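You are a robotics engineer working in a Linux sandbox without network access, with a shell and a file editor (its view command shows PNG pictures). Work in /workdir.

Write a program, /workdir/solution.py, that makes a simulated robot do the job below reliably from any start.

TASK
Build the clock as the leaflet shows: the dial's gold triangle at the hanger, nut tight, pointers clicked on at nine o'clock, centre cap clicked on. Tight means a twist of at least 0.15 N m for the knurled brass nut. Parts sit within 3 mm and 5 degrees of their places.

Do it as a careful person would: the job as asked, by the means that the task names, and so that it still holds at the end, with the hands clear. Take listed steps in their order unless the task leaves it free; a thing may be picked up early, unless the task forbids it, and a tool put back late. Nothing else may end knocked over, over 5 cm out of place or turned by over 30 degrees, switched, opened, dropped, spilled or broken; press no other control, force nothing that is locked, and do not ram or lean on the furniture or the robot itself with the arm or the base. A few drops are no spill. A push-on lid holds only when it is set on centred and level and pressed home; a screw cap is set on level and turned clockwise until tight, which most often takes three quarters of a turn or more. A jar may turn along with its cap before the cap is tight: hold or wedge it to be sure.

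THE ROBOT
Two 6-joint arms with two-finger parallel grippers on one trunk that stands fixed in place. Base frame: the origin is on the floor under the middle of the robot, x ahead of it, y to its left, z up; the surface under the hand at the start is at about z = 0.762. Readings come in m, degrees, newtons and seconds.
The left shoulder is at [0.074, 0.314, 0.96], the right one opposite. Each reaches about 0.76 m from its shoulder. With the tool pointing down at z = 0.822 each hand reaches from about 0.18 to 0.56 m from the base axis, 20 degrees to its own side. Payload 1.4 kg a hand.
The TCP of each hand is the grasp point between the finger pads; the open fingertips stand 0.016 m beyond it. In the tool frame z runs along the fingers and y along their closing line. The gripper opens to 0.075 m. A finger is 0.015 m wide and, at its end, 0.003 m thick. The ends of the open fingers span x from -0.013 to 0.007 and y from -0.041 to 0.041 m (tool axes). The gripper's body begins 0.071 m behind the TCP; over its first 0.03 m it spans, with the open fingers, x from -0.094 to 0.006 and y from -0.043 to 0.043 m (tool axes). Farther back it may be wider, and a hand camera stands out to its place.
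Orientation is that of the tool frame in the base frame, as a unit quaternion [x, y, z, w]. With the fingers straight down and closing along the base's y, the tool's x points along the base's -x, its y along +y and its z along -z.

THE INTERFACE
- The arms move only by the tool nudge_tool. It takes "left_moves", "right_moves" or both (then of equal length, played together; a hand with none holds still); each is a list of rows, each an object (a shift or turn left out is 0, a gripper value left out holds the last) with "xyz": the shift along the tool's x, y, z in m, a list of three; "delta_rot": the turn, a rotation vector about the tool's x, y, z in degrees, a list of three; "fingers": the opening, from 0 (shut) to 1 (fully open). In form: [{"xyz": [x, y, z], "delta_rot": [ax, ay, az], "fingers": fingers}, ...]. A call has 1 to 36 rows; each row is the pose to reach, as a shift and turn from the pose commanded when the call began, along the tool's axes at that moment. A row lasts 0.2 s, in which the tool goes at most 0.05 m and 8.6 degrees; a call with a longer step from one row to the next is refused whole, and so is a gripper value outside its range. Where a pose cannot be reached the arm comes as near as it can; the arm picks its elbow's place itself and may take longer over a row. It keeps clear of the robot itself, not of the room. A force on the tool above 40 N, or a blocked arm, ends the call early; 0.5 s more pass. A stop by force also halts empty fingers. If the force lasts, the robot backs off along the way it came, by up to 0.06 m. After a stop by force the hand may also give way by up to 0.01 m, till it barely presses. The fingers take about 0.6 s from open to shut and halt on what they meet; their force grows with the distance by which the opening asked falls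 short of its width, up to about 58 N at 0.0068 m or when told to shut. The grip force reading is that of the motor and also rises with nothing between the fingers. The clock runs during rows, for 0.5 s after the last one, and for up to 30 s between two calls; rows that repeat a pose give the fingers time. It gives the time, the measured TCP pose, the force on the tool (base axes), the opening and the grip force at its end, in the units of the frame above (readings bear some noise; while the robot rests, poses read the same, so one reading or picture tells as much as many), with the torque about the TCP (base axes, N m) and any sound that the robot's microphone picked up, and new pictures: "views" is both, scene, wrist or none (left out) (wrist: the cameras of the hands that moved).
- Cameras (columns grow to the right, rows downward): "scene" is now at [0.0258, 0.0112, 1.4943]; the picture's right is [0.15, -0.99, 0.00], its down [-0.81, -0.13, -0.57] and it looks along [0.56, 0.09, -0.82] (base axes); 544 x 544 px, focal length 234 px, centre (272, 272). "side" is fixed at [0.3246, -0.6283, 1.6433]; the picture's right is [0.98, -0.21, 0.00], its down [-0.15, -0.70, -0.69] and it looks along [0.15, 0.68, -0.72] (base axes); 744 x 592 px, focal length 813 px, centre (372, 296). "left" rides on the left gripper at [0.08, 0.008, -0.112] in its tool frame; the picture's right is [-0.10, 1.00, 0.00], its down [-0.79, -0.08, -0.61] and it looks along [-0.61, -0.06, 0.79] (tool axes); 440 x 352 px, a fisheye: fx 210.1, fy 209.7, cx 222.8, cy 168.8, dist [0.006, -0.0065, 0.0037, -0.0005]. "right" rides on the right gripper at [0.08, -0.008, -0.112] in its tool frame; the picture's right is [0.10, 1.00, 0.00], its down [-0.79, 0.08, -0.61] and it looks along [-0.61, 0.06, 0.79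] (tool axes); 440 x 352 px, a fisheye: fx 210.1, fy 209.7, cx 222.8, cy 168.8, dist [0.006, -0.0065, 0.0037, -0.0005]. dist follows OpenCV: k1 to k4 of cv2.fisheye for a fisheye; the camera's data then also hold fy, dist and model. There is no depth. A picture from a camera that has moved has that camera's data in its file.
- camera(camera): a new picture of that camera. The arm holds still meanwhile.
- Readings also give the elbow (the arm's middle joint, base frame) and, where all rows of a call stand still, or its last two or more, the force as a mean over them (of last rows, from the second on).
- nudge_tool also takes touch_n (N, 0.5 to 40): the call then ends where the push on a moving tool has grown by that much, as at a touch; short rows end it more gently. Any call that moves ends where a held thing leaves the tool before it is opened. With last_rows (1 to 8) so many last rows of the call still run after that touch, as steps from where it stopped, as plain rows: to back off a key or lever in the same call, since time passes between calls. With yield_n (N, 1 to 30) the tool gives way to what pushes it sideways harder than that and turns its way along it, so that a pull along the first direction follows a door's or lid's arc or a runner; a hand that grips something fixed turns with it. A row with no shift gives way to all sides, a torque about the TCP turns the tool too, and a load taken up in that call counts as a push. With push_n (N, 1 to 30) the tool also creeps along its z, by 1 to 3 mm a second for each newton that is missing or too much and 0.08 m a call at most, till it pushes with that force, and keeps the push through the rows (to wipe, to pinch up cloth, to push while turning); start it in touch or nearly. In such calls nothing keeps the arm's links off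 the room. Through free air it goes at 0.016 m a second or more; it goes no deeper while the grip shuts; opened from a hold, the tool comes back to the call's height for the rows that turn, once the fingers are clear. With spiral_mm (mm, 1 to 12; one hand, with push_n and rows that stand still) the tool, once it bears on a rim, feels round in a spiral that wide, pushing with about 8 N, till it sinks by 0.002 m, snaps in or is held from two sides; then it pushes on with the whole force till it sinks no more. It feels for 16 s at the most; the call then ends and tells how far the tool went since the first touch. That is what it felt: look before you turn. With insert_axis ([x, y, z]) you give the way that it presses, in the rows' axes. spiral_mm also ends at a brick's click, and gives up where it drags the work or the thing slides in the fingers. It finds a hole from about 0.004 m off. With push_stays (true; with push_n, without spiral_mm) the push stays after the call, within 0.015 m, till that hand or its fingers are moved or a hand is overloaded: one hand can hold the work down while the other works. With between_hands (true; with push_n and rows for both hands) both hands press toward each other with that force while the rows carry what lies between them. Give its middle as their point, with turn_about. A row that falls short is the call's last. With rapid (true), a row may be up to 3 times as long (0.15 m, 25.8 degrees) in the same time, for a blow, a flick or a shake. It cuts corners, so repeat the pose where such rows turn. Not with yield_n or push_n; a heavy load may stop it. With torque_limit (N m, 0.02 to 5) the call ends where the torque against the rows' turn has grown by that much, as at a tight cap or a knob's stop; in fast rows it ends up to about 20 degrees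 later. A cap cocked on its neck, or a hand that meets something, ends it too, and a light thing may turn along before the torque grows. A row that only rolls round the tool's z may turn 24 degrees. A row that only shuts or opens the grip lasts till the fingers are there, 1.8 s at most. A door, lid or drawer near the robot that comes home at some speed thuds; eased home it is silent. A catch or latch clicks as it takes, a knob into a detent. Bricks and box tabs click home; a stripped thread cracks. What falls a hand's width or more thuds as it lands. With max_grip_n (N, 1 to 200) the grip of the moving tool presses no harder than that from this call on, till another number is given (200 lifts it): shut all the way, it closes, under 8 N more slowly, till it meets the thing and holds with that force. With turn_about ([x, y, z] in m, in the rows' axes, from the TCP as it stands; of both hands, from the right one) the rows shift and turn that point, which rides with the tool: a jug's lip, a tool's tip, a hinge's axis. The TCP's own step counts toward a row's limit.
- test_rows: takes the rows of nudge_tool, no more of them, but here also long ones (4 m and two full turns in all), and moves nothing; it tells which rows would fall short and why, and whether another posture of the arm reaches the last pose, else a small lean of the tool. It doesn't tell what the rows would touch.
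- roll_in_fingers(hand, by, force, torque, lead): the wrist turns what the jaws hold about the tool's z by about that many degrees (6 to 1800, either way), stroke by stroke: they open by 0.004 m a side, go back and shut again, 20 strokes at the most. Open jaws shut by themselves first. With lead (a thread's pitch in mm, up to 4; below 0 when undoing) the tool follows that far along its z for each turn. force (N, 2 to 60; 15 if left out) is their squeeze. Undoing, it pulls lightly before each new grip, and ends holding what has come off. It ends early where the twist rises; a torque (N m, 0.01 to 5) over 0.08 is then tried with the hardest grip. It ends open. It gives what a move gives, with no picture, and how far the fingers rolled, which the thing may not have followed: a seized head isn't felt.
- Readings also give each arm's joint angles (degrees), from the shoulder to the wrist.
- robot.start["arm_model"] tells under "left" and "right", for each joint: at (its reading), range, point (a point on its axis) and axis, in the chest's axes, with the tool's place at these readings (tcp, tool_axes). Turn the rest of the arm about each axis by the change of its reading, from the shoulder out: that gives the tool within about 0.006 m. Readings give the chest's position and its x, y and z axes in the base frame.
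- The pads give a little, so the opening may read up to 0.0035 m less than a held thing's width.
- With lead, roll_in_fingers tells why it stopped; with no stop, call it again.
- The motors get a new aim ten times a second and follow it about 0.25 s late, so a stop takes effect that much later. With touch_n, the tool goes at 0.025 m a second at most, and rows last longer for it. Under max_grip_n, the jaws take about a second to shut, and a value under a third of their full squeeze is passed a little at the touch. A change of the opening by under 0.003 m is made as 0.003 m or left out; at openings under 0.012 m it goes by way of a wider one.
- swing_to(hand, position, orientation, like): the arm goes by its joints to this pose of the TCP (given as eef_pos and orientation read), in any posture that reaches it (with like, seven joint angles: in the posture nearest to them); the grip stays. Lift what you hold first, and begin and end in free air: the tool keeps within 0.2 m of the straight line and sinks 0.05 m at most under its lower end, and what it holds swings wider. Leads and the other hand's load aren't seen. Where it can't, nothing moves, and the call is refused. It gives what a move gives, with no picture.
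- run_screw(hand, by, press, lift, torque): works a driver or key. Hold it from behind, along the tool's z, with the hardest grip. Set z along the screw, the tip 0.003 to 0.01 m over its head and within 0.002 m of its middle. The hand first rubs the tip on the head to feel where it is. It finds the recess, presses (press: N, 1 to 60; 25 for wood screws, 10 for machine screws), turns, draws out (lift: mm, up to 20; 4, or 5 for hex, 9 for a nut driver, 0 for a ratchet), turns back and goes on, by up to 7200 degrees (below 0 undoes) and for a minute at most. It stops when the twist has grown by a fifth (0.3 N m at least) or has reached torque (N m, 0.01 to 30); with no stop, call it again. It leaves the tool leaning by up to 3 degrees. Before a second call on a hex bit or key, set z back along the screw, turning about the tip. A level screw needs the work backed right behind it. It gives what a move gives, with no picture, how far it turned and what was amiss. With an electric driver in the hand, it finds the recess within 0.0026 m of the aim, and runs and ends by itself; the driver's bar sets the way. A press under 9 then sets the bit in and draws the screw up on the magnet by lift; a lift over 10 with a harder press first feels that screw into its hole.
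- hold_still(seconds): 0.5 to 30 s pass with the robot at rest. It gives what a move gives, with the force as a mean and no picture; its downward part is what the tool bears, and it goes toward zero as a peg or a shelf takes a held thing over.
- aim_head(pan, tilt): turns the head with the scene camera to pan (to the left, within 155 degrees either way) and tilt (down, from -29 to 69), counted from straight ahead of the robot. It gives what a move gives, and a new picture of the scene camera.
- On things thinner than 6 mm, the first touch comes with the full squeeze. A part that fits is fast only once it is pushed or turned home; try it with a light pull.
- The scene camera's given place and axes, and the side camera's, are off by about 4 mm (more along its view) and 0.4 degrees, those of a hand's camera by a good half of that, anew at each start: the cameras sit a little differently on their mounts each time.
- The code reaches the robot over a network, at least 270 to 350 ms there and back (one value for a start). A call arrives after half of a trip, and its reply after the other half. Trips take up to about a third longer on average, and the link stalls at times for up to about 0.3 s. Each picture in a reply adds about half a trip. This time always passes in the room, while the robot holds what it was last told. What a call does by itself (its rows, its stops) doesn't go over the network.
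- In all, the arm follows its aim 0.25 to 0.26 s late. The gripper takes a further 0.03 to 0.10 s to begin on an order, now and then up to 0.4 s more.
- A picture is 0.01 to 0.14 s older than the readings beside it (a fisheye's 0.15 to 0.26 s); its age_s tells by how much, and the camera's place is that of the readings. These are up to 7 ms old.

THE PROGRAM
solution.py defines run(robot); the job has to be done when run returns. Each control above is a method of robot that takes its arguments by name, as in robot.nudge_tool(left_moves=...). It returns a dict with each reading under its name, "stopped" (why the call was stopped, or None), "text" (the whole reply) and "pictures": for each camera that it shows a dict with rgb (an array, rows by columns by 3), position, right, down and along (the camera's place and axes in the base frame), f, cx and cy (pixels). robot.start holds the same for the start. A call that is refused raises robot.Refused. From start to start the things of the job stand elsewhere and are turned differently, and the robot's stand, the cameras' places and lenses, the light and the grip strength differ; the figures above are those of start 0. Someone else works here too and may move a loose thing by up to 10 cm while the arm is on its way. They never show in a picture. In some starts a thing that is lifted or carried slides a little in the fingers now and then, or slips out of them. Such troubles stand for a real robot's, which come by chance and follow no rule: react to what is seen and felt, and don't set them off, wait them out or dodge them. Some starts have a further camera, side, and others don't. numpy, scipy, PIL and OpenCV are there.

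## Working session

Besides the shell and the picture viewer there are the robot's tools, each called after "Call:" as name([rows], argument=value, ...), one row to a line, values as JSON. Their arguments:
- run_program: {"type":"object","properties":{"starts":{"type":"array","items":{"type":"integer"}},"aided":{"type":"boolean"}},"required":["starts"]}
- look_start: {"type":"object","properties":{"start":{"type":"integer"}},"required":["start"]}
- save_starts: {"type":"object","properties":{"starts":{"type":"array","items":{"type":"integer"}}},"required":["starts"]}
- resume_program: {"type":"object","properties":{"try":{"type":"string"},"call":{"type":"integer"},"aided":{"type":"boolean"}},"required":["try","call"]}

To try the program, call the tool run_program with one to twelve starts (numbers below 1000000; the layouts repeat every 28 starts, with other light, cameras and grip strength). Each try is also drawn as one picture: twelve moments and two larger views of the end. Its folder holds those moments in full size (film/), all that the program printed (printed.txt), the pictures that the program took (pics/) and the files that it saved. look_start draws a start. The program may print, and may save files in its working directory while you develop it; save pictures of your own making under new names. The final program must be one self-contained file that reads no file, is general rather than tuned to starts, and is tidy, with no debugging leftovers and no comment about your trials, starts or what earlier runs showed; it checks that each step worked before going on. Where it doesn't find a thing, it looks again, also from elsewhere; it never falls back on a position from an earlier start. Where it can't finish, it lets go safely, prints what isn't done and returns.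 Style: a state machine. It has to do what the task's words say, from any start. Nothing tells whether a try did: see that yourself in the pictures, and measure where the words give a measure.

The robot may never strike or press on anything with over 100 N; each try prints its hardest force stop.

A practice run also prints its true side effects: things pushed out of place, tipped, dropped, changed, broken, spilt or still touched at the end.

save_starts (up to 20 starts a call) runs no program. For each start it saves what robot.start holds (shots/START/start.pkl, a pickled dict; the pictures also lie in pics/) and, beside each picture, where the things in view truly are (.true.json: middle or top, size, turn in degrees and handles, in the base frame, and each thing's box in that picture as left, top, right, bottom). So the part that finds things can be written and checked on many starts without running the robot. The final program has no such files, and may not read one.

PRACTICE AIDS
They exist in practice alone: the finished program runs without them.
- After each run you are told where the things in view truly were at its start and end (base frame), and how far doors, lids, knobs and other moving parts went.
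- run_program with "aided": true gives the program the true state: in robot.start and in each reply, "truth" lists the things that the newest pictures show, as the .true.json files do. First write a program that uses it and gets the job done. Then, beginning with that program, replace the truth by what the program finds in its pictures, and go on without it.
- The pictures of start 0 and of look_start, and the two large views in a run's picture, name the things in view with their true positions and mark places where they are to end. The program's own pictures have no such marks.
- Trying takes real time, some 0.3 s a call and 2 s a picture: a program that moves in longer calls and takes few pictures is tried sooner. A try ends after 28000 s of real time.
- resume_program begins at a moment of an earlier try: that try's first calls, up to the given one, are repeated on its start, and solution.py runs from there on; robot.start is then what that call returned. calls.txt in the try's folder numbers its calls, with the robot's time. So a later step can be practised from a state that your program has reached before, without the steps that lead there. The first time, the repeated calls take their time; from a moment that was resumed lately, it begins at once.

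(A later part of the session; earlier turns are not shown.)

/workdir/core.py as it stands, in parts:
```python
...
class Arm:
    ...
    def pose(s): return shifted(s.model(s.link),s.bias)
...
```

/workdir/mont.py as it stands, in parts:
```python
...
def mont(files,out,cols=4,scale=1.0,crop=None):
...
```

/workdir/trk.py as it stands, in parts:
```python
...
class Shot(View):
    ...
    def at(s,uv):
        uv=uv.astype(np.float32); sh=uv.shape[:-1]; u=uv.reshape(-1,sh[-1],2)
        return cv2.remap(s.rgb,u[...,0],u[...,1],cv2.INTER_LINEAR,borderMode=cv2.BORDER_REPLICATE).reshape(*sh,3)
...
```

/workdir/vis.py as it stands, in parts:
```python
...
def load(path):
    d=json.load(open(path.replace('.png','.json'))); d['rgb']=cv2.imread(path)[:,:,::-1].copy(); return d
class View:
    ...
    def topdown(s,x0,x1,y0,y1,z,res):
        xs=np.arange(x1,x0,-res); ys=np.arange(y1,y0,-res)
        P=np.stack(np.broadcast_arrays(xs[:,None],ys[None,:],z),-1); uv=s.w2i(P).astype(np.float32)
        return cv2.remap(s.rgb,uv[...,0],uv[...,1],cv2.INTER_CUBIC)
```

```bash
cd /workdir && cat kin.py vis.py trk_old.py models.py
```

```text
import numpy as np
from scipy.spatial.transform import Rotation as Rot
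def rv2m(v): return Rot.from_rotvec(v).as_matrix()
def m2rv(R): return Rot.from_matrix(R).as_rotvec()
def Rz(d): return rv2m([0,0,np.radians(d)])
def Ry(d): return rv2m([0,np.radians(d),0])
def Rx(d): return rv2m([np.radians(d),0,0])
DOWN=np.diag([-1.,1,-1])
def lean(az,tilt): return Rz(az)@Ry(-tilt)@DOWN
class Chain:
    def __init__(s,start,hand):
        m=start['arm_model'][hand]; k=[0,1,3,4,5,6]
        c=np.array(start['chest position'])
        s.at=np.array(m['at'])[k]; s.rng=np.array(m['range'])[k]
        s.pt=np.array(m['point'])[k]+[0,0,0.96]; a=np.array(m['axis'])[k]; s.ax=a/np.linalg.norm(a,axis=1)[:,None]
        s.p=np.array(m['tcp'])+[0,0,0.96]; s.R=Rot.from_matrix(np.array(m['tool_axes']).T).as_matrix()
    def fk(s,q,jac=False):
        R=np.eye(3);t=np.zeros(3);A=[];P=[]
        for i in range(6):
            A.append(R@s.ax[i]);P.append(R@s.pt[i]+t)
            Ri=rv2m(s.ax[i]*np.radians(q[i]-s.at[i])); t=t+R@(s.pt[i]-Ri@s.pt[i]); R=R@Ri
        p=R@s.p+t;Rt=R@s.R
        if not jac: return p,Rt
        A=np.array(A);P=np.array(P)
        return p,Rt,np.vstack([np.cross(A,p-P).T,A.T]),P
    def ik(s,p,R,q0,it=60,clip=True):
        q=np.array(q0,float)
        for _ in range(it):
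            p1,R1,J,_=s.fk(q,True)
            e=np.r_[p-p1,0.2*m2rv(R@R1.T)]; J=J*np.array([1,1,1,.2,.2,.2])[:,None]
            if np.linalg.norm(e)<1e-6: break
            dq=np.degrees(np.linalg.solve(J.T@J+1e-5*np.eye(6),J.T@e)); dq*=min(1,15/np.abs(dq).max())
            q=q+dq
            if clip: q=np.clip(q,s.rng[:,0],s.rng[:,1])
        return q,np.linalg.norm(e)
def joints(r,h): return np.array(r[h+'_joint angles'])[[0,1,3,4,5,6]]
def pose(r,h): return np.array(r[h+'_eef_pos']), Rot.from_quat(r[h+'_orientation']).as_matrix()
import numpy as np, cv2, json
from scipy.ndimage import map_coordinates
from kin import rv2m,m2rv,Rz
def load(path):
    d=json.load(open(path.replace('.png','.json'))); d['rgb']=cv2.imread(path)[:,:,::-1].copy(); return d
class View:
    def __init__(s,pic):
        s.rgb=np.asarray(pic['rgb'],np.float32); s.f=np.array([pic['f'],pic.get('fy',pic['f'])]); s.c=np.array([pic['cx'],pic['cy']])-0.5
        s.k=pic.get('dist'); s.p=np.array(pic['position'],float)
        u,_,vt=np.linalg.svd(np.array([pic['right'],pic['down'],pic['along']]).T); s.R=u@vt
    def proj(s,X):
        if s.k is None: return X[...,:2]/X[...,2:]*s.f+s.c
        r=np.maximum(np.hypot(X[...,0],X[...,1]),1e-12); t=np.arctan2(r,X[...,2]); t2=t*t; k=s.k
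        return X[...,:2]*(t*(1+t2*(k[0]+t2*(k[1]+t2*(k[2]+t2*k[3]))))/r)[...,None]*s.f+s.c
    def ray(s,uv):
        a=(np.asarray(uv,float)-s.c)/s.f
        if s.k is None:
            d=np.concatenate([a,np.ones(a.shape[:-1]+(1,))],-1); return d/np.linalg.norm(d,axis=-1,keepdims=True)
        r=np.maximum(np.hypot(a[...,0],a[...,1]),1e-12); t=r.copy(); k=s.k
        for _ in range(5): t2=t*t; t=r/(1+t2*(k[0]+t2*(k[1]+t2*(k[2]+t2*k[3]))))
        return np.concatenate([a*(np.sin(t)/r)[...,None],np.cos(t)[...,None]],-1)
    def w2i(s,P): return s.proj((np.asarray(P)-s.p)@s.R)
    def plane(s,uv,z):
        d=s.ray(uv)@s.R.T; return s.p+d*((z-s.p[2])/d[...,2])[...,None]
    def topdown(s,x0,x1,y0,y1,z,res):
        xs=np.arange(x1,x0,-res); ys=np.arange(y1,y0,-res)
        P=np.stack(np.broadcast_arrays(xs[:,None],ys[None,:],z),-1); uv=s.w2i(P).astype(np.float32)
        return cv2.remap(s.rgb,uv[...,0],uv[...,1],cv2.INTER_CUBIC)
import numpy as np, cv2
from scipy.spatial import ConvexHull
from scipy.ndimage import map_coordinates, gaussian_filter1d
from kin import rv2m,m2rv,Rz
from vis import View,load
def frame(p=(0,0,0),R=None):
    T=np.eye(4); T[:3,3]=p
    if R is not None: T[:3,:3]=R
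    return T
def inv(T): return frame(-T[:3,:3].T@T[:3,3],T[:3,:3].T)
def app(T,P): return np.asarray(P)@T[:3,:3].T+T[:3,3]
def unit(v): return v/np.maximum(np.linalg.norm(v,axis=-1,keepdims=True),1e-12)
class Solid:
    def __init__(s,pts,mat,name=''):
        pts=np.asarray(pts,float); h=ConvexHull(pts); s.pts=pts; s.mat=mat; s.name=name; s.mid=pts.mean(0); s.size=np.linalg.norm(pts-s.mid,axis=1).max()
        eq,idx=np.unique(np.round(h.equations,7),axis=0,return_inverse=True); s.planes=eq
        E=[(*np.delete(h.simplices[i],k),idx[i],idx[j]) for i in range(len(idx)) for k,j in enumerate(h.neighbors[i]) if j>i and idx[i]!=idx[j]]
        E=np.array(E); s.a,s.b,s.faces=pts[E[:,0]],pts[E[:,1]],E[:,2:]
    def outline(s,eye,step):
        seen=s.planes[:,:3]@eye+s.planes[:,3]>0
        k=seen[s.faces[:,0]]!=seen[s.faces[:,1]]; a,b=s.a[k],s.b[k]
        if not len(a): return np.zeros((0,3)),np.zeros((0,3))
        n=np.cross(a-eye,b-eye); m=unit(n); m*=np.sign(np.sum(m*(a-s.mid),1))[:,None]
        ang=np.arctan2(np.linalg.norm(n,axis=1),np.sum((a-eye)*(b-eye),1)); cum=np.r_[0,np.cumsum(ang)]
        t=np.arange(step/2,cum[-1],step); i=np.searchsorted(cum,t)-1; f=(t-cum[i])/ang[i]
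        da,db=np.linalg.norm(a-eye,axis=1)[i],np.linalg.norm(b-eye,axis=1)[i]
        f=f*da/(f*da+(1-f)*db)
        return a[i]+(b[i]-a[i])*f[:,None],m[i]
    def hit(s,eye,d):
        out=np.full(len(d),np.inf); c=s.mid-eye
        near=np.linalg.norm(np.cross(d,c),axis=1)<s.size
        den=d[near]@s.planes[:,:3].T; num=-(s.planes[:,:3]@eye+s.planes[:,3])
        with np.errstate(divide='ignore',invalid='ignore'): t=num/den
        t0=np.where(den<0,t,0).max(1); t1=np.where(den>=0,t,np.inf).min(1)
        out[near]=np.where((t0<t1)&(t0>0),t0,np.inf); return out
def box(x0,x1,y0,y1,z0,z1,mat,name=''): return Solid([(x,y,z) for x in(x0,x1) for y in(y0,y1) for z in(z0,z1)],mat,name)
def lathe(prof,mat,at=(0,0),n=40,name=''):
    a=np.arange(n)*2*np.pi/n; k=2/(1+np.cos(np.pi/n))
    return Solid([(at[0]+k*r*np.cos(t),at[1]+k*r*np.sin(t),z) for r,z in prof for t in a],mat,name)
def disc(r,z0,z1,mat,at=(0,0),n=40,name=''): return lathe([(r,z0),(r,z1)],mat,at,n,name)
COL=dict(wood=(1,.79,.5),table=(1,1,1),steel=(1,1,1),white=(1,1,1),brass=(1,.68,.12),teal=(.15,.6,.72),black=(0,0,0),grip=(0,0,0))
MATS=list(COL)
def contrast(a,b):
    ca,cb=np.array(COL[a],float),np.array(COL[b],float)
    if np.allclose(ca,cb): return np.zeros(3)
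    if ca.any() and cb.any() and 'teal' in(a,b): return np.array([-1. if a=='teal' else 1,0,0])
    if not ca.any(): return -unit(cb)
    if not cb.any(): return unit(ca)
    cb=unit(cb); return unit(ca-(ca@cb)*cb)
CON=np.array([[contrast(a,b) for b in MATS] for a in MATS])
def cast(items,d):
    """items: (solid, T solid->camera). returns index of the first solid on each ray (-1 none), distance"""
    D=np.array([s.hit(inv(T)[:3,3],d@T[:3,:3]) for s,T in items]); i=D.argmin(0); t=D.min(0)
    return np.where(np.isfinite(t),i,-1),t
class Shot(View):
    def __init__(s,pic):
        View.__init__(s,pic); s.raw=s.rgb
        g=s.rgb[285:345,170:270].reshape(-1,3).mean(0) if s.k is not None else np.median(s.rgb.reshape(-1,3),0)
        s.rgb=s.rgb*(g.mean()/g).astype(np.float32); s.T=frame(s.p,s.R)
    def inside(s,uv,m=4):
        h,w=s.rgb.shape[:2]; ok=(uv[...,0]>m)&(uv[...,0]<w-1-m)&(uv[...,1]>m)&(uv[...,1]<h-1-m)
        return ok&(np.linalg.norm(uv-s.c,axis=-1)<222-m) if s.k is not None else ok
    def at(s,uv):
        uv=uv.astype(np.float32); sh=uv.shape[:-1]; u=uv.reshape(-1,sh[-1],2)
        return cv2.remap(s.rgb,u[...,0],u[...,1],cv2.INTER_LINEAR,borderMode=cv2.BORDER_REPLICATE).reshape(*sh,3)
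def samples(shot,solids,T,others,step=2.0,gap=2.0):
    eye=inv(T)[:3,3]; items=[(s,T) for s in solids]+list(others); mats=np.array([MATS.index(s.mat) for s,_ in items]+[MATS.index('table')])
    P,M,own=[],[],[]
    for i,s in enumerate(solids):
        p,m=s.outline(eye,step/shot.f[0]*(1 if s.size<0.04 else 1.5)); P.append(p);M.append(m);own.append(np.full(len(p),i))
    P,M,own=np.vstack(P),np.vstack(M),np.concatenate(own)
    X=app(T,P); ok=shot.inside(shot.proj(X)); P,M,own,X=P[ok],M[ok],own[ok],X[ok]
    d,m=unit(X),M@T[:3,:3].T; px=1/shot.f[0]; n=len(P)
    if n==0: return P,M,np.zeros((0,3)),own
    hit=cast(items,unit(np.vstack([d+m*px*k for k in(-0.3,-gap,0.4,gap)])))[0].reshape(4,n); mt=mats[hit]
    W=CON[mats[own],mt[2]]
    ok=(hit[0]==own)&(mt[1]==mats[own])&(mt[2]==mt[3])&W.any(1)&(mt[2]!=MATS.index('grip'))
    return P[ok],M[ok],W[ok],own[ok]
def normals(shot,T,P,M):
    X=app(T,P); m=M@T[:3,:3].T; uv=shot.proj(X); t=unit(shot.proj(X+1e-4*np.cross(unit(X),m))-uv); n=np.c_[-t[:,1],t[:,0]]
    return X,uv,n*np.sign(np.sum(n*(shot.proj(X+1e-4*m)-uv),1))[:,None]
def edges(shot,uv,n,W,L):
    ts=np.arange(-L-2,L+2.01,0.5); tan=np.c_[-n[:,1],n[:,0]]
    f=sum(np.einsum('ntc,nc->nt',shot.at(uv[:,None]+n[:,None]*ts[None,:,None]+k*tan[:,None]),W) for k in(-.7,0,.7))/3
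    g=-gaussian_filter1d(f,1.3,axis=1,order=1,mode='nearest')*2
    sc=g*np.exp(-0.5*(ts/(1.5*L))**2); sc[:,:3]=sc[:,-3:]=-1e9
    i=sc.argmax(1); r=np.arange(len(i))
    for _ in range(2): i=np.clip(i+(g[r,i+1]>g[r,i]).astype(int)-(g[r,i-1]>g[r,i]),2,len(ts)-3)
    a,b,c=g[r,i-1],g[r,i],g[r,i+1]; peak=(b>=a)&(b>=c)
    return ts[i]+0.25*np.clip((a-c)/np.minimum(a-2*b+c,-1e-6),-1,1),np.where(peak,b,0)
def nudge(T,x,pivot): R=rv2m(x[3:]); return frame(pivot+x[:3]-R@pivot,R)@T
def coarse(shot,solids,T,others,deg,pivot):
    P,M,W,_=samples(shot,solids,T,others,step=4); X,uv,n=normals(shot,T,P,M)
    if len(P)<10: return T
    sm=cv2.GaussianBlur(shot.rgb,(0,0),1.5); h,w=sm.shape[:2]; best=(-1e9,None)
    ax=unit(X.mean(0)); k=int(deg*3.7/2); sh=np.mgrid[-k:k+1,-k:k+1].reshape(2,-1).T*2.0
    for roll in np.radians(np.arange(-deg,deg+.1,deg/3)):
      for sc in (0.94,1,1.06):
        T1=nudge(T,np.r_[X.mean(0)*(sc-1),ax*roll],np.zeros(3)); u=shot.proj(app(T1,P))
        def look(k): q=(u+k*n)[None]+sh[:,None]; q=q.astype(np.float32); return cv2.remap(sm,q[...,0],q[...,1],cv2.INTER_LINEAR,borderMode=cv2.BORDER_REPLICATE)
        v=np.tanh(np.einsum('snc,nc->sn',look(-2)-look(2),W)/15).mean(1); i=v.argmax()
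        if v[i]>best[0]:
            c=u.mean(0); best=(v[i],nudge(T1,np.r_[0,0,0,np.cross(shot.ray(c),shot.ray(c+sh[i]))],np.zeros(3)))
    return best[1]
def spots(shot,P,T,others,L):
    """measured picture places of gold dots"""
    X=app(T,P); uv=shot.proj(X); ok=shot.inside(uv,8)
    A=np.stack([shot.proj(app(T,P+e))-uv for e in np.eye(3)[:2]*.001],-1)
    if others:
        for e in np.array([[1,0,0],[-1,0,0],[0,1,0],[0,-1,0]])*.005: Y=app(T,P+e); ok&=cast(others,unit(Y))[1]>np.linalg.norm(Y,axis=1)
    g=np.mgrid[-8:8.1:.5,-8:8.1:.5].reshape(2,-1).T; S=np.linalg.inv(A@A.transpose(0,2,1)*4**2+np.eye(2)*2**2); at=uv.copy()
    for k in range(4):
        c=shot.at(at[:,None]+g); gold=np.maximum(.4*c[...,0]+.6*c[...,1]-c[...,2]-4,0)**1.5
        d=np.einsum('gi,nij,gj->ng',g,S,g); wgt=gold*(np.clip(3-2*d,0,1) if k else np.linalg.norm(g,axis=1)<L+2)
        at=at+wgt@g/(wgt.sum(1)[:,None]+1e-6)
    ok&=gold[:,len(g)//2]>10**1.5
    return P[ok],at[ok]
def fit(shot,solids,T,others=(),sig=(0.01,5),pivot=None,reach=(6,4,2.5,2,2),T0=None,basis=None,marks=None):
    T0=T if T0 is None else T0; pivot=T[:3,3] if pivot is None else pivot
    prior=np.diag(1/np.r_[[sig[0]]*3,[np.radians(sig[1])]*3]**2) if basis is None else basis
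    for L in reach:
        P,M,W,own=samples(shot,solids,T,others)
        if len(P)<8: return T,dict(share=0,rms=9,n=len(P))
        X,uv,n=normals(shot,T,P,M); off,st=edges(shot,uv,n,W,L); goal=uv+n*off[:,None]
        w0=np.clip((st-1.5)/4,0,1)
        if marks is not None:
            Q,at=spots(shot,marks,T,list(others),L); k=len(Q)
            P=np.vstack([P,Q,Q]); goal=np.vstack([goal,at,at]); n=np.vstack([n,np.repeat(np.eye(2),k,0)]); w0=np.r_[w0,np.full(2*k,6.)]; own=np.r_[own,np.full(2*k,-1)]
        for it,c in enumerate((L,L/2,max(L/3,.8),max(L/4,.8))):
            X=app(T,P); uv=shot.proj(X); r=np.sum((goal-uv)*n,1)
            G=np.stack([np.sum((shot.proj(X+1e-5*e)-uv)*n,1) for e in np.eye(3)],1)/1e-5
            J=np.c_[G,np.cross(X-pivot,G)]; w=w0/(1+(r/c)**2)**2/0.5**2
            D=T@inv(T0); x0=np.r_[app(D,pivot)-pivot,m2rv(D[:3,:3])]
            H=J.T@(J*w[:,None])+prior
            T=nudge(T,np.linalg.solve(H,J.T@(w*r)-prior@x0),pivot)
    r=np.sum((goal-shot.proj(app(T,P)))*n,1); good=(np.abs(r)<1)&(w0>.3)
    return T,dict(share=good.mean(),rms=np.sqrt(np.mean(r[good]**2)) if good.any() else 9,n=len(P),P=P,r=r,good=good,own=own,goal=goal,nrm=n,cov=np.linalg.inv(H),M=M,st=st)
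def draw(shot,T,info,s=3,im=None,items=()):
    if im is None: im=cv2.resize(shot.raw,None,fx=s,fy=s,interpolation=cv2.INTER_CUBIC).clip(0,255).astype(np.uint8)
    for so,Ts in items:
        for u in shot.proj(app(Ts,so.outline(inv(Ts)[:3,3],1/shot.f[0])[0])): cv2.circle(im,tuple(np.round((u+.5)*s-.5).astype(int)),0,(255,0,255),-1)
    if info and 'P' in info:
        for u,g in zip(shot.proj(app(T,info['P'])),info['good']): cv2.circle(im,tuple(np.round((u+.5)*s-.5).astype(int)),1,(0,255,0) if g else (255,0,0),-1)
    return im
from trk import *
from functools import lru_cache
@lru_cache(None)
def gripper(w):
    out=[]
    for s in (1,-1):
        f=lambda pts:[(x,s*(w/2+y),z) for x,y,z in pts]
        mid=[(.006,0,-.0104),(.006,.0075,-.0104),(-.0269,.0004,-.0104),(-.0269,.004,-.0104)]
        out.append(Solid(f([(x,y,.016) for x in(.006,-.0063) for y in(.00015,.00277)]+mid),'grip'))
        out.append(Solid(f(mid+[(.009,.0208,-.05),(.009,.004,-.05),(-.05,.004,-.05),(-.05,.012,-.05)]),'grip'))
    return out+[box(-.094,.010,-w/2-.032,w/2+.032,-.07,-.048,'grip'),box(-.094,.012,-.055,.055,-.13,-.06,'grip')]
def rbox(h,r,z0,z1,mat):
    a=np.radians([0,45,90]); pts=[]
    for sx in(1,-1):
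        for sy in(1,-1):
            for t in a:
                for rr,z in((r,z0),(r,z1-r),(r*.707,z1-r*.293),(0,z1)): pts.append((sx*(h-r+rr*np.cos(t)),sy*(h-r+rr*np.sin(t)),z))
    return Solid(pts,mat)
HP=dict(hb=.0418,zb=-.0071,zp=-.0674,hm=.02855,rm=.0045,r1=.004,z1=.0208,r2=.0026,z2=.0294,r3=.00175,z3=.0355,r4=.0008,z4=.0415)
def holder(p=HP,arg=None):
    return [box(-p['hb'],p['hb'],-p['hb'],p['hb'],p['zp'],p['zb'],'wood'),rbox(p['hm'],p['rm'],p['zb'],0,'black'),
      lathe([(p['r1'],0),(p['r1'],p['z1']-.0012),(p['r2'],p['z1'])],'brass',n=20),disc(p['r2'],p['z1'],p['z2'],'white',n=16),disc(p['r3'],p['z2'],p['z3'],'brass',n=16),disc(p['r4'],p['z3'],p['z4'],'steel',n=12),
      box(.028,.098,-.007,.007,-.005,-.003,'steel')]
BP=dict(t=.008,sx=.05,sy=-.09,sr=.0158,s0=.009,s1=.0128,wx=-.045,wy=-.09,wr=.0109,w0=.009,w1=.011,dx=.01,dy=.04,dr=.075,d0=.046,d1=.052,pr=.024,
        nx=.05,ny=.075,nr=.0122,n0=.009,n1=.0165,cx=-.0453,cy=.075,cr=.0063,c0=.009,c1=.0156,c2=.019,hx=.05,hy=-.0662,mx=-.0662,my=-.03,hr=.00783,h0=.009,h1=.0154,
        hl=.0438,ml=.0629,hw=.00675,mw=.00486,hk=.0267,mk=.0397,rw=.00286,tw=.0002,bt=.0025)
def board(p): return box(-.1,.1,-.12,.12,-p['t'],0,'wood')
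def dboard(p=BP,arg=None):
    return [board(p),disc(p['sr'],p['s0'],p['s1'],'black',(p['sx'],p['sy'])),disc(p['wr'],p['w0'],p['w1'],'brass',(p['wx'],p['wy'])),disc(p['dr'],p['d0'],p['d1'],'teal',(p['dx'],p['dy']),n=90),disc(p['pr'],0,p['d0'],'wood',(p['dx'],p['dy']))]
def blade(p,c,at,d):
    d=np.array(d,float); e=np.array([-d[1],d[0]])
    return Solid([(*(at+d*l+e*s*w),z) for l,w in((.006,p['rw']),(p[c+'k'],p[c+'w']),(p[c+'l'],p['tw'])) for s in(1,-1) for z in(p['h0'],p['h0']+p['bt'])],'black')
def hboard(p=BP,arg=None):
    H=np.array([p['hx'],p['hy']]);M=np.array([p['mx'],p['my']]); k=p['c2']-p['c1']
    return [board(p),disc(p['nr'],p['n0'],p['n1'],'brass',(p['nx'],p['ny'])),lathe([(p['cr'],p['c0'])]+[(p['cr']*np.cos(a),p['c1']+k*np.sin(a)) for a in np.radians([0,25,50,75,89])],'brass',(p['cx'],p['cy']),24),
      disc(p['hr'],p['h0'],p['h1'],'black',H),blade(p,'h',H,(0,1)),disc(p['hr'],p['h0'],p['h1'],'black',M),blade(p,'m',M,(1,0))]
def tool_cam(shot,r,h):
    """calibrated camera->tool from an open-finger picture"""
    from kin import pose
    T0=inv(shot.T)@frame(*pose(r,h)); g=gripper(r[h+'_gripper_width']); pr=np.diag(1/np.r_[[.003]*3,[np.radians(.23)]*3]**2)
    T,i=fit(shot,g[:4],T0,[(s,T0) for s in g[4:]],basis=pr,pivot=np.zeros(3),reach=(10,7,4,3,2,2)); return inv(T),i
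```

```bash
cd /workdir && cat solution.py; for r in 012 013 022 023 024 025 026; do echo "=== $r"; cat runs/${r}_start3/solution.py; done; cat e_rub.py; cat mont.py
```

```text
import sys; sys.path.insert(0,'/workdir')
from core import *
def run(robot):
    w=restore(robot,'024','hour_low'); L,R=w.arms; w.verbose=False; a=R
    H=w.things['holder']; P=PARTS['hour']; pt=a.load[:3,3]; q=a.link; J=a.jac(); J[:3]+=np.cross(J[3:].T,a.pose[:3,:3]@pt).T
    for ln,f0 in((0,17),(10,20),(20,22),(30,24)):
        for F in np.arange(f0,40,1.):
            f=Rz(39)@[F*np.tan(np.radians(ln)),0,-F]
            r=a.play([q+np.degrees(J[:3].T@f/STIFF)]*3)
            if r['stopped']: print(ln,F,'last ok',last,r['clock']); break
            d=mm(twist(a.aim,a.reading)); last=(a.command-a.q,'%.0f %.1f'%(np.linalg.norm(d[:3]),np.linalg.norm(d[3:])),a.force)
        a.play([q]*3)
    for F in(30,):
        r=a.play([q+np.degrees(J[:3].T@[0,0,-17]/STIFF)]*2); print(r['clock'])
        r=a.play([q+np.degrees(J[:3].T@[0,0,-f]/STIFF) for f in(22,27,28,28,28,28,28,28,28)]); print(r['text'][:600])
    a.play([q]*3)
=== 012
import sys; sys.path.insert(0,'/workdir')
from core import *
def run(robot):
    w=restore(robot,'011','spacer_on'); L,R=w.arms; w.verbose=False
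    D=w.things['dboard']; H=w.things['holder']; S=H.T[:3,3]
    c=lambda:app(D.T,[.01,.04,.049])
    L.move(held(c()+.09*UP,L.radial(c()),30,0,0),step=.03,fingers=.075); sh=w.sight(L,D,search=3); see_dial(w,L,frame(c()),sh)
    R.move(frame(S+.12*UP-Rz(R.radial(S))@[.06,0,0],lean(R.radial(S),45)),step=.03); w.sight(R,H,search=8)
    az,dip=-26,10
    back=lambda d,up:shifted(edgewise(c(),az,dip),Rz(az)@[-d,0,up])
    L.move(back(.03,.08),step=.03,fingers=.032); print(L.q); w.sight(L,D,search=3)
    L.move(back(.04,.01),step=.02); print(L.q); w.sight(L,D)
    L.move(back(.02,.003)); w.sight(L,D)
    L.move(back(0,.002),step=.006); w.sight(L,D); print('err',mm(twist(L.pose,back(0,.002))))
    w.save('predial')
    p0=L.pose
    for k,(f,up) in enumerate(((.022,.003),(.014,.006),(0,.008))):
        L.move(shifted(p0,up*UP),fingers=f,max_grip_n=40,learn=False); L.play([L.command]*4,f,views='both'); print(L.width,L.grip,L.force); truth(w.reply,'clock dial')
    L.move(shifted(L.pose,.03*UP),step=.006,views='both'); print(L.width,L.grip,L.force,mm(twist(L.pose,p0))); truth(w.reply,'clock dial')
    L.move(shifted(L.pose,.06*UP),step=.015,views='both'); print(L.width,L.grip,L.force,mm(twist(L.pose,p0))); truth(w.reply,'clock dial')
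    w.save('dial')
=== 013
import sys; sys.path.insert(0,'/workdir')
from core import *
def run(robot):
    w=restore(robot,'012','dial'); L,R=w.arms; w.verbose=False
    D=w.things['dboard']; H=w.things['holder']; S=H.T[:3,3]
    az,dip=-72,8
    L.load=inv(edgewise(np.zeros(3),0,0))@frame()
    def goal(z):
        T=edgewise(S,az,dip); return frame(app(H.T,[0,0,z+.003])-T[:3,:3]@L.load[:3,3],T[:3,:3])
    def see(search=0):
        X=dial_seen(w,R,L.pose@L.load,[(g,L.pose) for g in gripper(.006)],search); L.load=inv(L.pose)@X; print('F',L.force,'load',L.load[:3,3]*1e3)
    L.move(goal(.065),step=.025,views='both'); print(L.q); see(4); truth(w.reply,'clock dial')
    for z in (.052,.046,.036,.027,.017,.011):
        L.move(goal(z),step=.005); see()
    w.save('dial_low')
    for f in (.010,.016):
        L.relax(f,n=4,views='both'); truth(w.reply,'clock dial')
    L.move(shifted(L.pose,Rz(az)@[-.045,0,0]),step=.006,views='both'); truth(w.reply,'clock dial')
    L.move(shifted(L.pose,Rz(az)@[-.03,0,.08]),step=.02)
    w.dial=dial_seen(w,R,frame(app(H.T,[0,0,.007])))
    w.save('dial_on')
=== 022
import sys; sys.path.insert(0,'/workdir')
from core import *
def run(robot):
    w=restore(robot,'021','low'); L,R=w.arms; w.verbose=False; a=R
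    H=w.things['holder']; S=H.T[:3,3]; B=w.things['hboard']; P=PARTS['nut']; P.depth=-.001
    see=lambda sh=None,q=False:w.sight(a,H,sh,others=[(s,inv(a.cam)@a.load) for s in P.solids],quiet=q)
    pt=a.load[:3,3]; where=lambda:(inv(H.T)@a.pose@a.load)[:3,3]*1e3
    def tr(tag): 
        print(tag,where(),'F',a.force,'T',np.round(a.torque,2),end='')
        for t in w.reply['truth']:
            if 'nut' in t['name']: print('   nut',t['centre'],t['yaw'],t['tilt'],t['foot_top_z'],end='')
        print()
    servo(w,R,lambda sh:see(sh,True),lambda:app(H.T,[0,0,.017]),pt,tol=(.0005,.0005,.001),az=39,tries=7); tr('down')
    def about(T,ang): S=H.T[:3,3]; return frame(S)@frame(R=Rz(ang))@frame(-S)@T
    T=a.pose
    for k in range(1,5):
        r=a.follow([about(T,-10*(k-1)-i*2.5) for i in range(1,5)],extra=lean_on(a,[0,0,-3.],pt),learn=False,views='wrist'); see(Shot(r['pictures'][a.side]),True); tr('turn')
    w.save('turned')
    a.play([a.command]*4,.04,views='wrist'); tr('open')
=== 023
import sys; sys.path.insert(0,'/workdir')
from core import *
def run(robot):
    w=restore(robot,'022','turned'); L,R=w.arms; w.verbose=False; a=R
    H=w.things['holder']; S=H.T[:3,3]; B=w.things['hboard']; P=PARTS['nut']
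    print(robot.test_rows(right_moves=[dict(xyz=[0,0,0])])['text'][-300:])
    nutz=[.016]
    see=lambda sh=None,q=False:w.sight(a,H,sh,others=[(s,inv(a.pose@a.cam)@H.T@frame([0,0,nutz[0]])) for s in P.solids],quiet=q)
    where=lambda:app(inv(H.T)@a.pose,CORNER)*1e3
    def tr(tag): 
        print(tag,w.calls,where(),'az %.1f'%((yaw(a.pose)+360)%360-180),'F',a.force,'T',a.torque.tolist(),a.width,end='')
        for t in w.reply['truth']:
            if 'brass nut' in t['name']: print('   nut',t['yaw'],t['tilt'],t['foot_top_z'],end='')
        print()
    def about(T,ang): S=H.T[:3,3]; return frame(S)@frame(R=Rz(ang))@frame(-S)@T
    at=lambda az,z:held(app(H.T,[0,0,z]),az,40,.0015,0)
    a.relax(); a.relax(.036,n=3); tr('open')
    for n in range(6):
        a.follow([at(az,nutz[0]+.005) for az in np.linspace(-5,80,12)]); see(q=True)
        servo(w,a,lambda sh:see(sh,True),lambda:app(at(80,nutz[0]+.0015),CORNER),CORNER,tol=(.0012,.001,.001),az=80,log=False)
        a.relax(0,n=6,max_grip_n=15,views='wrist'); tr('shut'); T=a.pose; pt=app(inv(T),app(H.T,[0,0,nutz[0]+.004]))
        for k in range(4):
            r=a.follow([about(T,-21*k-i*4.2) for i in range(1,6)],extra=lean_on(a,[0,0,-1.5],pt),learn=False,views='wrist'); see(Shot(r['pictures'][a.side]),True); tr('turn')
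        nutz[0]+=(where()[2]*1e-3-app(inv(H.T)@T,CORNER)[2])
        a.relax(); a.relax(.036,n=3)
    w.save('tight')
=== 024
import sys; sys.path.insert(0,'/workdir')
from core import *
def run(robot):
    w=restore(robot,'017','over'); L,R=w.arms; w.verbose=False; a=R
    H=w.things['holder']; B=w.things['hboard']
    for name,depth,seat,key,ks in(('hour',-.002,.022,'hour',(3,4)),('minute',-.0015,.029,'minute',(5,6)),('cap',-.0015,.036,'centre cap',(2,))):
        P=PARTS[name]; P.depth=depth; P.out=.001
        def tr(tag): 
            print(tag,w.calls,(inv(H.T)@a.pose@a.load)[:3,3]*1e3,'F',a.force,a.width,end='')
            for t in w.reply['truth']:
                if key in t['name']: print('   T',t['centre'],t['yaw'],t['tilt'],t['foot_top_z'],end='')
            print()
        a.move(shifted(a.pose,.03*UP)); a.move(held((B.T@P.home)[:3,3]+.13*UP,35,35,0,0),step=.03); a.move(held((B.T@P.home)[:3,3]+.06*UP,35,35,0,0),step=.02); w.sight(a,B,search=9)
        pick(w,a,P,35+yaw(B.T)/2,35,grip=40); w.save(name)
        B.solids=[s if k not in ks else box(0,.001,0,.001,-.005,-.004,'wood') for k,s in enumerate(B.solids)]
        see=hover(w,a,P,lean(35-yaw(B.T)/2,35),.044); pt=a.load[:3,3]; tr('hover'); w.save(name+'_hover')
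        for z in np.arange(.040,seat-.001,-.004):
            e=servo(w,a,lambda sh:see(sh,True),lambda:app(H.T,[0,0,z]),pt,tol=(.0005,.0004,.001),az=39,tries=12,log=False); tr('down')
            if e[2]<-.002: break
        w.save(name+'_low'); q=a.link
        for F in(5,10,15,20,25,30):
            r=a.play([q+lean_on(a,[0,0,-F],pt)]*4,views='wrist'); see(Shot(r['pictures'][a.side]),True); tr('press %d'%F)
        a.play([q]*3); a.relax(); a.relax(.03,n=3,views='wrist'); tr('open'); a.move(shifted(a.pose,.04*UP),views='wrist'); tr('up'); w.save(name+'_on')
=== 025
import sys; sys.path.insert(0,'/workdir')
from core import *
def run(robot):
    w=restore(robot,'024','hour_low'); L,R=w.arms; w.verbose=False; a=R
    H=w.things['holder']; P=PARTS['hour']; pt=a.load[:3,3]
    see=lambda sh=None,q=False:w.sight(a,H,sh,others=[(s,inv(a.cam)@a.load) for s in P.solids],quiet=q)
    def tr(tag,r):
        see(Shot(r['pictures']['right']),True) 
        print(tag,w.calls,r['clock'],(inv(H.T)@a.pose@a.load)[:3,3]*1e3,'F',a.force,'c-q',mm(twist(a.aim,a.reading)),'tool',mm(twist(a.pose,P0)),end='')
        for t in w.reply['truth']:
            if 'hour' in t['name']: print('   T',t['yaw'],t['tilt'],t['foot_top_z'],end='')
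        print()
    P0=a.pose; q=a.link
    for F in(8,14,17,19,21,24,27):
        r=a.play([q+lean_on(a,[0,0,-F],pt)]*2,views='wrist'); tr('press %d'%F,r)
        if r['stopped']: break
    r=a.play([q]*3,views='wrist'); tr('back',r)
    for F,n in((10,10),(28,25),(28,25)):
        r=w.call('nudge_tool',right_moves=[{}]*n,push_n=F,insert_axis=(a.pose[:3,:3].T@-UP).tolist(),views='wrist'); tr('push',r); print(r['text'][:0])
    r=w.call('nudge_tool',right_moves=[{}]*3,views='wrist'); tr('still',r)
    r=w.call('nudge_tool',right_moves=[dict(fingers=.4)]*3,views='wrist'); tr('open',r)
=== 026
import sys; sys.path.insert(0,'/workdir')
from core import *
def run(robot):
    w=restore(robot,'024','hour_low'); L,R=w.arms; w.verbose=False; a=R
    H=w.things['holder']; B=w.things['hboard']
    for name,depth,seat,key,ks in(('hour',-.002,.022,'hour',(3,4)),('minute',-.002,.029,'minute',(5,6)),('cap',-.0015,.036,'centre cap',(2,))):
        P=PARTS[name]; P.depth=depth; P.out=.001
        def tr(tag): 
            print(tag,w.calls,(inv(H.T)@a.pose@a.load)[:3,3]*1e3,'F',a.force,a.width,end='')
            for t in w.reply['truth']:
                if key in t['name']: print('   T',t['centre'],t['yaw'],t['tilt'],t['foot_top_z'],end='')
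            print()
        see=lambda sh=None,q=False:w.sight(a,H,sh,others=[(s,inv(a.cam)@a.load) for s in P.solids],quiet=q); pt=a.load[:3,3]
        if name!='hour':
            a.move(held((B.T@P.home)[:3,3]+.13*UP,25,35,0,0),step=.03); a.move(held((B.T@P.home)[:3,3]+.06*UP,25,35,0,0),step=.02); w.sight(a,B,search=9)
            pick(w,a,P,28,35,grip=40); w.save(name)
            B.solids=[s if k not in ks else box(0,.001,0,.001,-.005,-.004,'wood') for k,s in enumerate(B.solids)]
            see=hover(w,a,P,lean(28-yaw(B.T),35),.044); pt=a.load[:3,3]; tr('hover'); w.save(name+'_hover')
            for z in np.arange(.041,seat-.002,-.003):
                e=servo(w,a,lambda sh:see(sh,True),lambda:app(H.T,[0,0,z]),pt,tol=(.0004,.0004,.001),az=39,tries=12,log=False); tr('down')
                if e[2]<-.0015: break
            w.save(name+'_low')
        q=a.link
        for F in(4,8,11,14,17):
            r=a.play([q+lean_on(a,[0,0,-F],pt)]*2,views='wrist'); see(Shot(r['pictures'][a.side]),True); tr('press %d'%F)
            if 'heard' in r or r['stopped']: break
        a.play([q]*3); a.relax(); a.relax(.035,n=3,views='wrist'); tr('open'); a.move(shifted(a.pose,.05*UP),views='wrist'); tr('up'); w.save(name+'_on')
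        if name=='hour': H.solids=H.solids+[disc(.008,.021,.0275,'black')]
        if name=='minute': H.solids=H.solids+[disc(.008,.028,.0345,'black')]
import sys; sys.path.insert(0,'/workdir')
from core import *
def run(robot):
    w=restore(robot,'013','dial_on'); L,R=w.arms; w.verbose=False
    D=w.things['dboard']; H=w.things['holder']; S=H.T[:3,3]
    D.solids=[s for k,s in enumerate(dboard()) if k not in(1,3)]
    X=dial_seen(w,R,w.dial)
    R.move(shifted(R.pose,[-.1,-.16,0]),step=.03)
    L.move(shifted(L.pose,.03*UP))
    for k in range(3):
        by=-yaw(inv(H.T)@X)
        if abs(by)<1.5: break
        rub(w,L,by); L.move(shifted(L.pose,Rz(L.radial(S))@[.06,0,.05]),fingers=.075)
        X=dial_seen(w,L,frame(X[:3,3]))
    w.dial=X; w.save('dial_set')
    H.solids=[disc(.075,.004,.010,'teal',n=90)]+holder()[2:6]+holder()[:1]; H.marks=dots(z=.010); H.T=X@frame([0,0,-.007]); H.T=frame(H.T[:3,3],Rz(yaw(H.T)))
    P=PARTS['washer']; az=L.radial((D.T@P.home)[:3,3]); tilt=24
    pick(w,L,P,az,tilt,grip=10); w.save('washer')
    thread(w,L,P,L.radial(S),tilt,(.07,.05,.045,.036,.026,.018,.014))
    L.relax(.035,n=4,views='both'); truth(w.reply,'washer')
    L.move(shifted(L.pose,.06*UP),views='both'); truth(w.reply,'washer','clock dial')
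    w.save('washer_on')
import sys
from PIL import Image, ImageDraw
def mont(files,out,cols=4,scale=1.0,crop=None):
    ims=[]
    for f in files:
        im=Image.open(f).convert('RGB') if isinstance(f,str) else Image.fromarray(f)
        if crop: im=im.crop(crop)
        if scale!=1: im=im.resize((int(im.width*scale),int(im.height*scale)),Image.BICUBIC)
        if isinstance(f,str): ImageDraw.Draw(im).text((2,2),'/'.join(f.split('/')[-3::2]),fill=(255,255,0))
        ims.append(im)
    w=max(i.width for i in ims);h=max(i.height for i in ims)
    W=Image.new('RGB',(w*min(cols,len(ims)),h*((len(ims)+cols-1)//cols)))
    for i,m in enumerate(ims): W.paste(m,((i%cols)*w,(i//cols)*h))
    W.save(out)
if __name__=='__main__':
    crop=None if sys.argv[3]=='-' else tuple(map(int,sys.argv[3].split(',')))
    mont(sys.argv[4:],'v/m.png',int(sys.argv[1]),float(sys.argv[2]),crop)
```

View /workdir/start0/pics/000_scene.png

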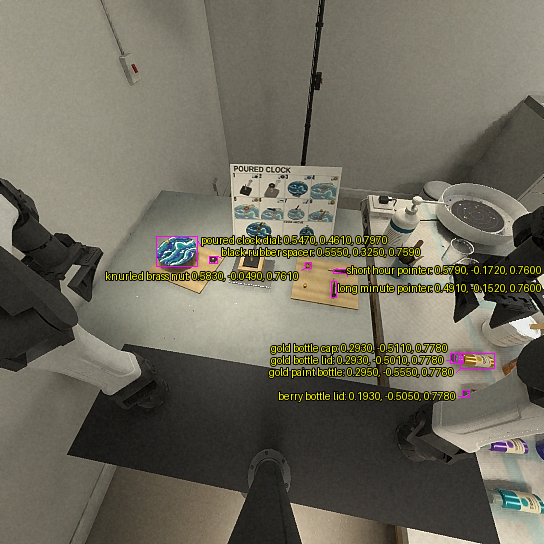

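View /workdir/start0/pics/000_side.png

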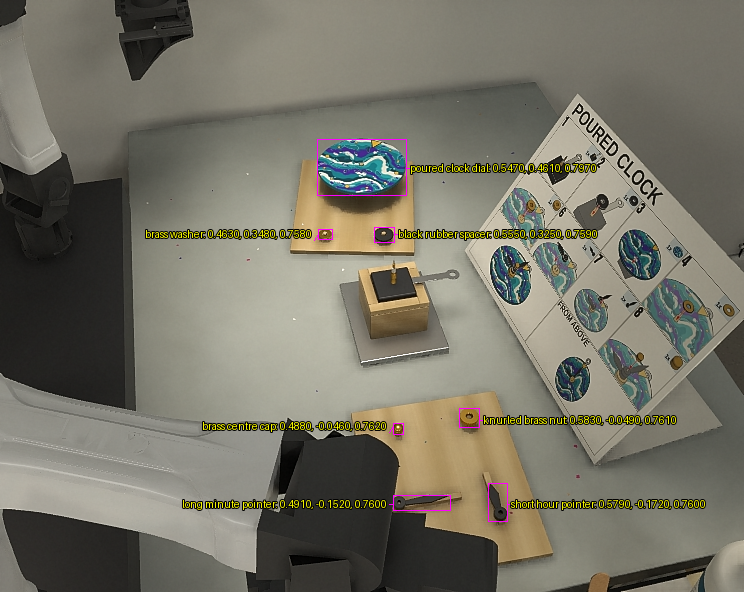

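```bash
mkdir -p /workdir/src && cd /workdir && cp trk_old.py trk.py && cat > src/01_geometry.py <<'EOF'
"""Builds the poured clock: spacer, dial, washer, nut, hour pointer, minute pointer, cap.

The arms are soft and their readings are off by millimetres, so every fine move is
steered by the hand cameras: models of the things are fitted to the edges in each
picture, and short pulses on the joints take out what error is left.

Lengths are in metres, angles in degrees, and poses are 4 x 4 matrices.
"""
from functools import lru_cache

import cv2
import numpy as np
from scipy.ndimage import gaussian_filter1d
from scipy.spatial import ConvexHull
from scipy.spatial.transform import Rotation


class Trouble(Exception):
    """A step did not work out."""


class OutOfReach(Trouble):
    """An arm cannot take a pose."""


class NotSeen(Trouble):
    """A thing does not show where it was expected."""


# ---------------------------------------------------------------- geometry

UP = np.array([0.0, 0.0, 1.0])
ORIGIN = np.zeros(3)


def rotation(vector):
    """Matrix of a rotation vector given in radians."""
    return cv2.Rodrigues(np.array(vector, float))[0]


def rotation_vector(R):
    return Rotation.from_matrix(R).as_rotvec()


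def about_y(degrees):
    return rotation([0, np.radians(degrees), 0])


def about_z(degrees):
    return rotation([0, 0, np.radians(degrees)])


def frame(place=ORIGIN, R=np.eye(3)):
    T = np.eye(4)
    T[:3, :3], T[:3, 3] = R, place
    return T


def inv(T):
    return frame(-T[:3, :3].T @ T[:3, 3], T[:3, :3].T)


def apply(T, points):
    return np.asarray(points) @ T[:3, :3].T + T[:3, 3]


def unit(v):
    return v / np.maximum(np.linalg.norm(v, axis=-1, keepdims=True), 1e-12)


def twist(A, B):
    """Shift and rotation vector that take pose B to pose A."""
    return np.r_[A[:3, 3] - B[:3, 3], rotation_vector(A[:3, :3] @ B[:3, :3].T)]


def shifted(T, step):
    """Pose T moved by a shift or by a twist."""
    R = rotation(step[3:]) @ T[:3, :3] if len(step) > 3 else T[:3, :3]
    return frame(T[:3, 3] + step[:3], R)


def turned(T, pivot, R):
    """Pose T turned by R about a point."""
    return frame(pivot - R @ pivot, R) @ T


def wrap(degrees):
    return (degrees + 180) % 360 - 180


def heading(T):
    return np.degrees(np.arctan2(T[1, 0], T[0, 0]))


def slant(T):
    """Angle between the z axes of T and of the frame it is given in."""
    return np.degrees(np.arccos(np.clip(T[2, 2], -1, 1)))


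def toward(azimuth):
    return about_z(azimuth)[:, 0]


def lean(azimuth, tilt):
    """Tool orientation: fingers down, then tilted to point along the azimuth."""
    return about_z(azimuth) @ about_y(-tilt) @ np.diag([-1.0, 1.0, -1.0])

EOF
cat > src/02_solids.py <<'EOF'

# ---------------------------------------------------------------- shapes of the things

class Solid:
    """A convex body of one material."""

    def __init__(self, points, material):
        points = np.asarray(points, float)
        hull = ConvexHull(points)
        self.material = material
        self.middle = points.mean(0)
        self.size = np.linalg.norm(points - self.middle, axis=1).max()
        self.planes, face = np.unique(np.round(hull.equations, 7), axis=0, return_inverse=True)
        face = face.ravel()
        edges = np.array([(*np.delete(hull.simplices[i], k), face[i], face[j])
                          for i in range(len(face)) for k, j in enumerate(hull.neighbors[i])
                          if j > i and face[i] != face[j]])
        self.starts, self.ends, self.faces = points[edges[:, 0]], points[edges[:, 1]], edges[:, 2:]

    def outline(self, eye, step):
        """Points on the outline seen from eye, step radians apart, with their outward normals."""
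        facing = self.planes[:, :3] @ eye + self.planes[:, 3] > 0
        rim = facing[self.faces[:, 0]] != facing[self.faces[:, 1]]
        if not rim.any():
            return np.zeros((0, 3)), np.zeros((0, 3))
        a, b = self.starts[rim] - eye, self.ends[rim] - eye
        cross = np.cross(a, b)
        normals = unit(cross) * np.sign(np.sum(cross * (a + eye - self.middle), 1))[:, None]
        arcs = np.arctan2(np.linalg.norm(cross, axis=1), np.sum(a * b, 1))
        total = np.r_[0, np.cumsum(arcs)]
        along = np.arange(step / 2, total[-1], step)
        i = np.searchsorted(total, along) - 1
        share = (along - total[i]) / arcs[i]
        near = share * np.linalg.norm(a, axis=1)[i]
        share = near / (near + (1 - share) * np.linalg.norm(b, axis=1)[i])
        return eye + a[i] + (b[i] - a[i]) * share[:, None], normals[i]

    def hit(self, eye, rays):
        """Distance along each ray to the body, infinite for a miss."""
        distance = np.full(len(rays), np.inf)
        near = np.linalg.norm(np.cross(rays, self.middle - eye), axis=1) < self.size
        slope = rays[near] @ self.planes[:, :3].T
        with np.errstate(divide='ignore', invalid='ignore'):
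            t = -(self.planes[:, :3] @ eye + self.planes[:, 3]) / slope
        enter, leave = np.where(slope < 0, t, 0).max(1), np.where(slope >= 0, t, np.inf).min(1)
        distance[near] = np.where((enter < leave) & (enter > 0), enter, np.inf)
        return distance


def box(xs, ys, zs, material):
    return Solid([(x, y, z) for x in xs for y in ys for z in zs], material)


def lathe(profile, material, at=(0, 0), sides=32):
    """Body of revolution from a list of (radius, height)."""
    angles = np.arange(sides) * 2 * np.pi / sides
    grow = 2 / (1 + np.cos(np.pi / sides))
    return Solid([(at[0] + grow * r * np.cos(a), at[1] + grow * r * np.sin(a), z)
                  for r, z in profile for a in angles], material)


def disc(radius, bottom, top, material, at=(0, 0), sides=32):
    return lathe([(radius, bottom), (radius, top)], material, at, sides)


def rounded_block(half, radius, bottom, top, material):
    profile = [(radius, bottom), (radius, top - radius), (0.707 * radius, top - 0.293 * radius), (0, top)]
    return Solid([(sx * (half - radius + r * np.cos(a)), sy * (half - radius + r * np.sin(a)), z)
                  for sx in (1, -1) for sy in (1, -1) for a in np.radians([0, 45, 90])
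                  for r, z in profile], material)


def pointer(length, widest_at, half_width):
    blade = [(x, side * y, z) for x, y in ((0.006, 0.00286), (widest_at, half_width), (length, 0.0002))
             for side in (1, -1) for z in (0, 0.0024)]
    return [disc(0.00783, 0, 0.0064, 'black'), Solid(blade, 'black')]


@lru_cache(None)
def gripper(opening):
    """Fingers (the first four bodies) and gripper body in the tool frame."""
    knuckle = [(0.006, 0, -0.0104), (0.006, 0.0075, -0.0104),
               (-0.0269, 0.0004, -0.0104), (-0.0269, 0.004, -0.0104)]
    tip = [(x, y, 0.016) for x in (0.006, -0.0063) for y in (0.00015, 0.00277)]
    root = [(0.009, 0.0208, -0.05), (0.009, 0.004, -0.05), (-0.05, 0.004, -0.05), (-0.05, 0.012, -0.05)]
    fingers = [Solid([(x, side * (opening / 2 + y), z) for x, y, z in knuckle + end], 'robot')
               for side in (1, -1) for end in (tip, root)]
    wide = opening / 2 + 0.032
    return fingers + [box((-0.094, 0.010), (-wide, wide), (-0.07, -0.048), 'robot'),
                      box((-0.094, 0.012), (-0.055, 0.055), (-0.13, -0.06), 'robot')]


CORNER = np.array([0.006, 0.0, 0.016])   # lowest edge of the fingertips of a tilted tool

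# The clock's frame: origin on top of the movement, z up the shaft, x toward the hanger.
MOVEMENT_TOP = 0.8185
SHAFT_TOP = 0.042
BLOCK = box((-0.0418, 0.0418), (-0.0418, 0.0418), (-0.0672, -0.00715), 'wood')
MOVEMENT = rounded_block(0.02856, 0.0045, -0.00715, 0, 'black')
HANGER = box((0.028, 0.098), (-0.007, 0.007), (-0.005, -0.003), 'steel')
SHAFT = [lathe([(0.004, 0), (0.004, 0.0195), (0.0026, 0.0207)], 'brass', sides=20),
         disc(0.0026, 0.0207, 0.0292, 'white', sides=16),
         disc(0.00175, 0.0292, 0.035, 'brass', sides=16),
         disc(0.0008, 0.035, 0.0415, 'steel', sides=12)]

# A board's frame: origin in the middle of its top.
BOARD_TOP = 0.748
BOARD_HALF = (0.10, 0.12)
BOARD = box((-0.10, 0.10), (-0.12, 0.12), (-0.008, 0), 'wood')
DIAL_STAND = disc(0.024, 0, 0.046, 'wood', at=(0.01, 0.04))

# A part's frame: origin in the middle of its foot, x toward its tip or its triangle.
DIAL_RADIUS, DIAL_THICKNESS = 0.075, 0.006
DIAL_DOTS = np.array([apply(frame(R=about_z(30 * hour)), [0.06375, 0, DIAL_THICKNESS])
                      for hour in range(1, 12)])
DOME = [(0.0063 * np.cos(a), 0.0066 + 0.0034 * np.sin(a)) for a in np.radians([0, 25, 50, 75, 89])]
SHAPES = {
    'spacer': [disc(0.0158, 0, 0.0038, 'black')],
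    'dial': [disc(DIAL_RADIUS, 0, DIAL_THICKNESS, 'resin', sides=90)],
    'washer': [disc(0.0109, 0, 0.002, 'brass')],
    'nut': [disc(0.0122, 0, 0.0075, 'brass')],
    'hour pointer': pointer(0.0437, 0.0267, 0.00675),
    'minute pointer': pointer(0.0625, 0.0397, 0.00486),
    'cap': [lathe([(0.0063, 0)] + DOME, 'brass', sides=24)],
}

EOF
cat > t12.py <<'EOF'
import numpy as np, cv2, pickle
from vis import *
from mont import mont
ims=[]
for s in range(0,28,2):
    st=pickle.load(open(f'shots/{s}/start.pkl','rb')); v=View(st['pictures']['scene'])
    ims.append(v.topdown(.25,.85,-.65,.65,.748,.003).clip(0,255).astype(np.uint8)); print(s,st['head pan, tilt'],st['pictures']['scene']['f'],st['left_eef_pos'],st['right_eef_pos'])
mont(ims,'v/m.png',3)
EOF
python3 t12.py
```

```text
0 [8.9, 55.2] 233.8 [0.2164, 0.505, 1.0188] [0.2934, -0.4113, 1.0159]
2 [8.1, 53.0] 229.4 [0.2655, 0.4565, 1.0162] [0.2639, -0.4675, 1.0161]
4 [13.0, 52.5] 229.5 [0.2527, 0.4783, 1.0167] [0.2703, -0.4483, 1.0161]
6 [12.0, 48.7] 261.5 [0.2519, 0.4742, 1.0177] [0.271, -0.4505, 1.0163]
8 [10.9, 58.1] 229.3 [0.237, 0.4919, 1.0163] [0.3992, -0.3014, 0.8832]
10 [6.8, 63.2] 239.0 [0.2499, 0.4765, 1.0177] [0.2716, -0.4465, 1.017]
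12 [6.8, 64.0] 209.9 [0.2495, 0.4754, 1.017] [0.272, -0.4411, 1.0176]
14 [10.5, 45.5] 219.0 [0.2544, 0.4757, 1.0167] [0.2729, -0.4499, 1.0162]
16 [14.4, 57.4] 265.4 [0.236, 0.4903, 1.0162] [0.2834, -0.4282, 1.0165]
18 [10.2, 44.9] 229.9 [0.2564, 0.4742, 1.0172] [0.2664, -0.452, 1.0167]
20 [2.3, 49.8] 236.6 [0.263, 0.4584, 1.0165] [0.2637, -0.4716, 1.0215]
22 [7.9, 63.6] 273.6 [0.2502, 0.4787, 1.0169] [0.2713, -0.442, 1.0137]
24 [14.7, 58.8] 205.3 [0.2671, 0.4611, 1.0192] [0.2659, -0.4709, 1.0208]
26 [9.7, 48.6] 276.4 [0.2963, 0.1633, 1.0193] [0.2715, -0.447, 1.0157]
```

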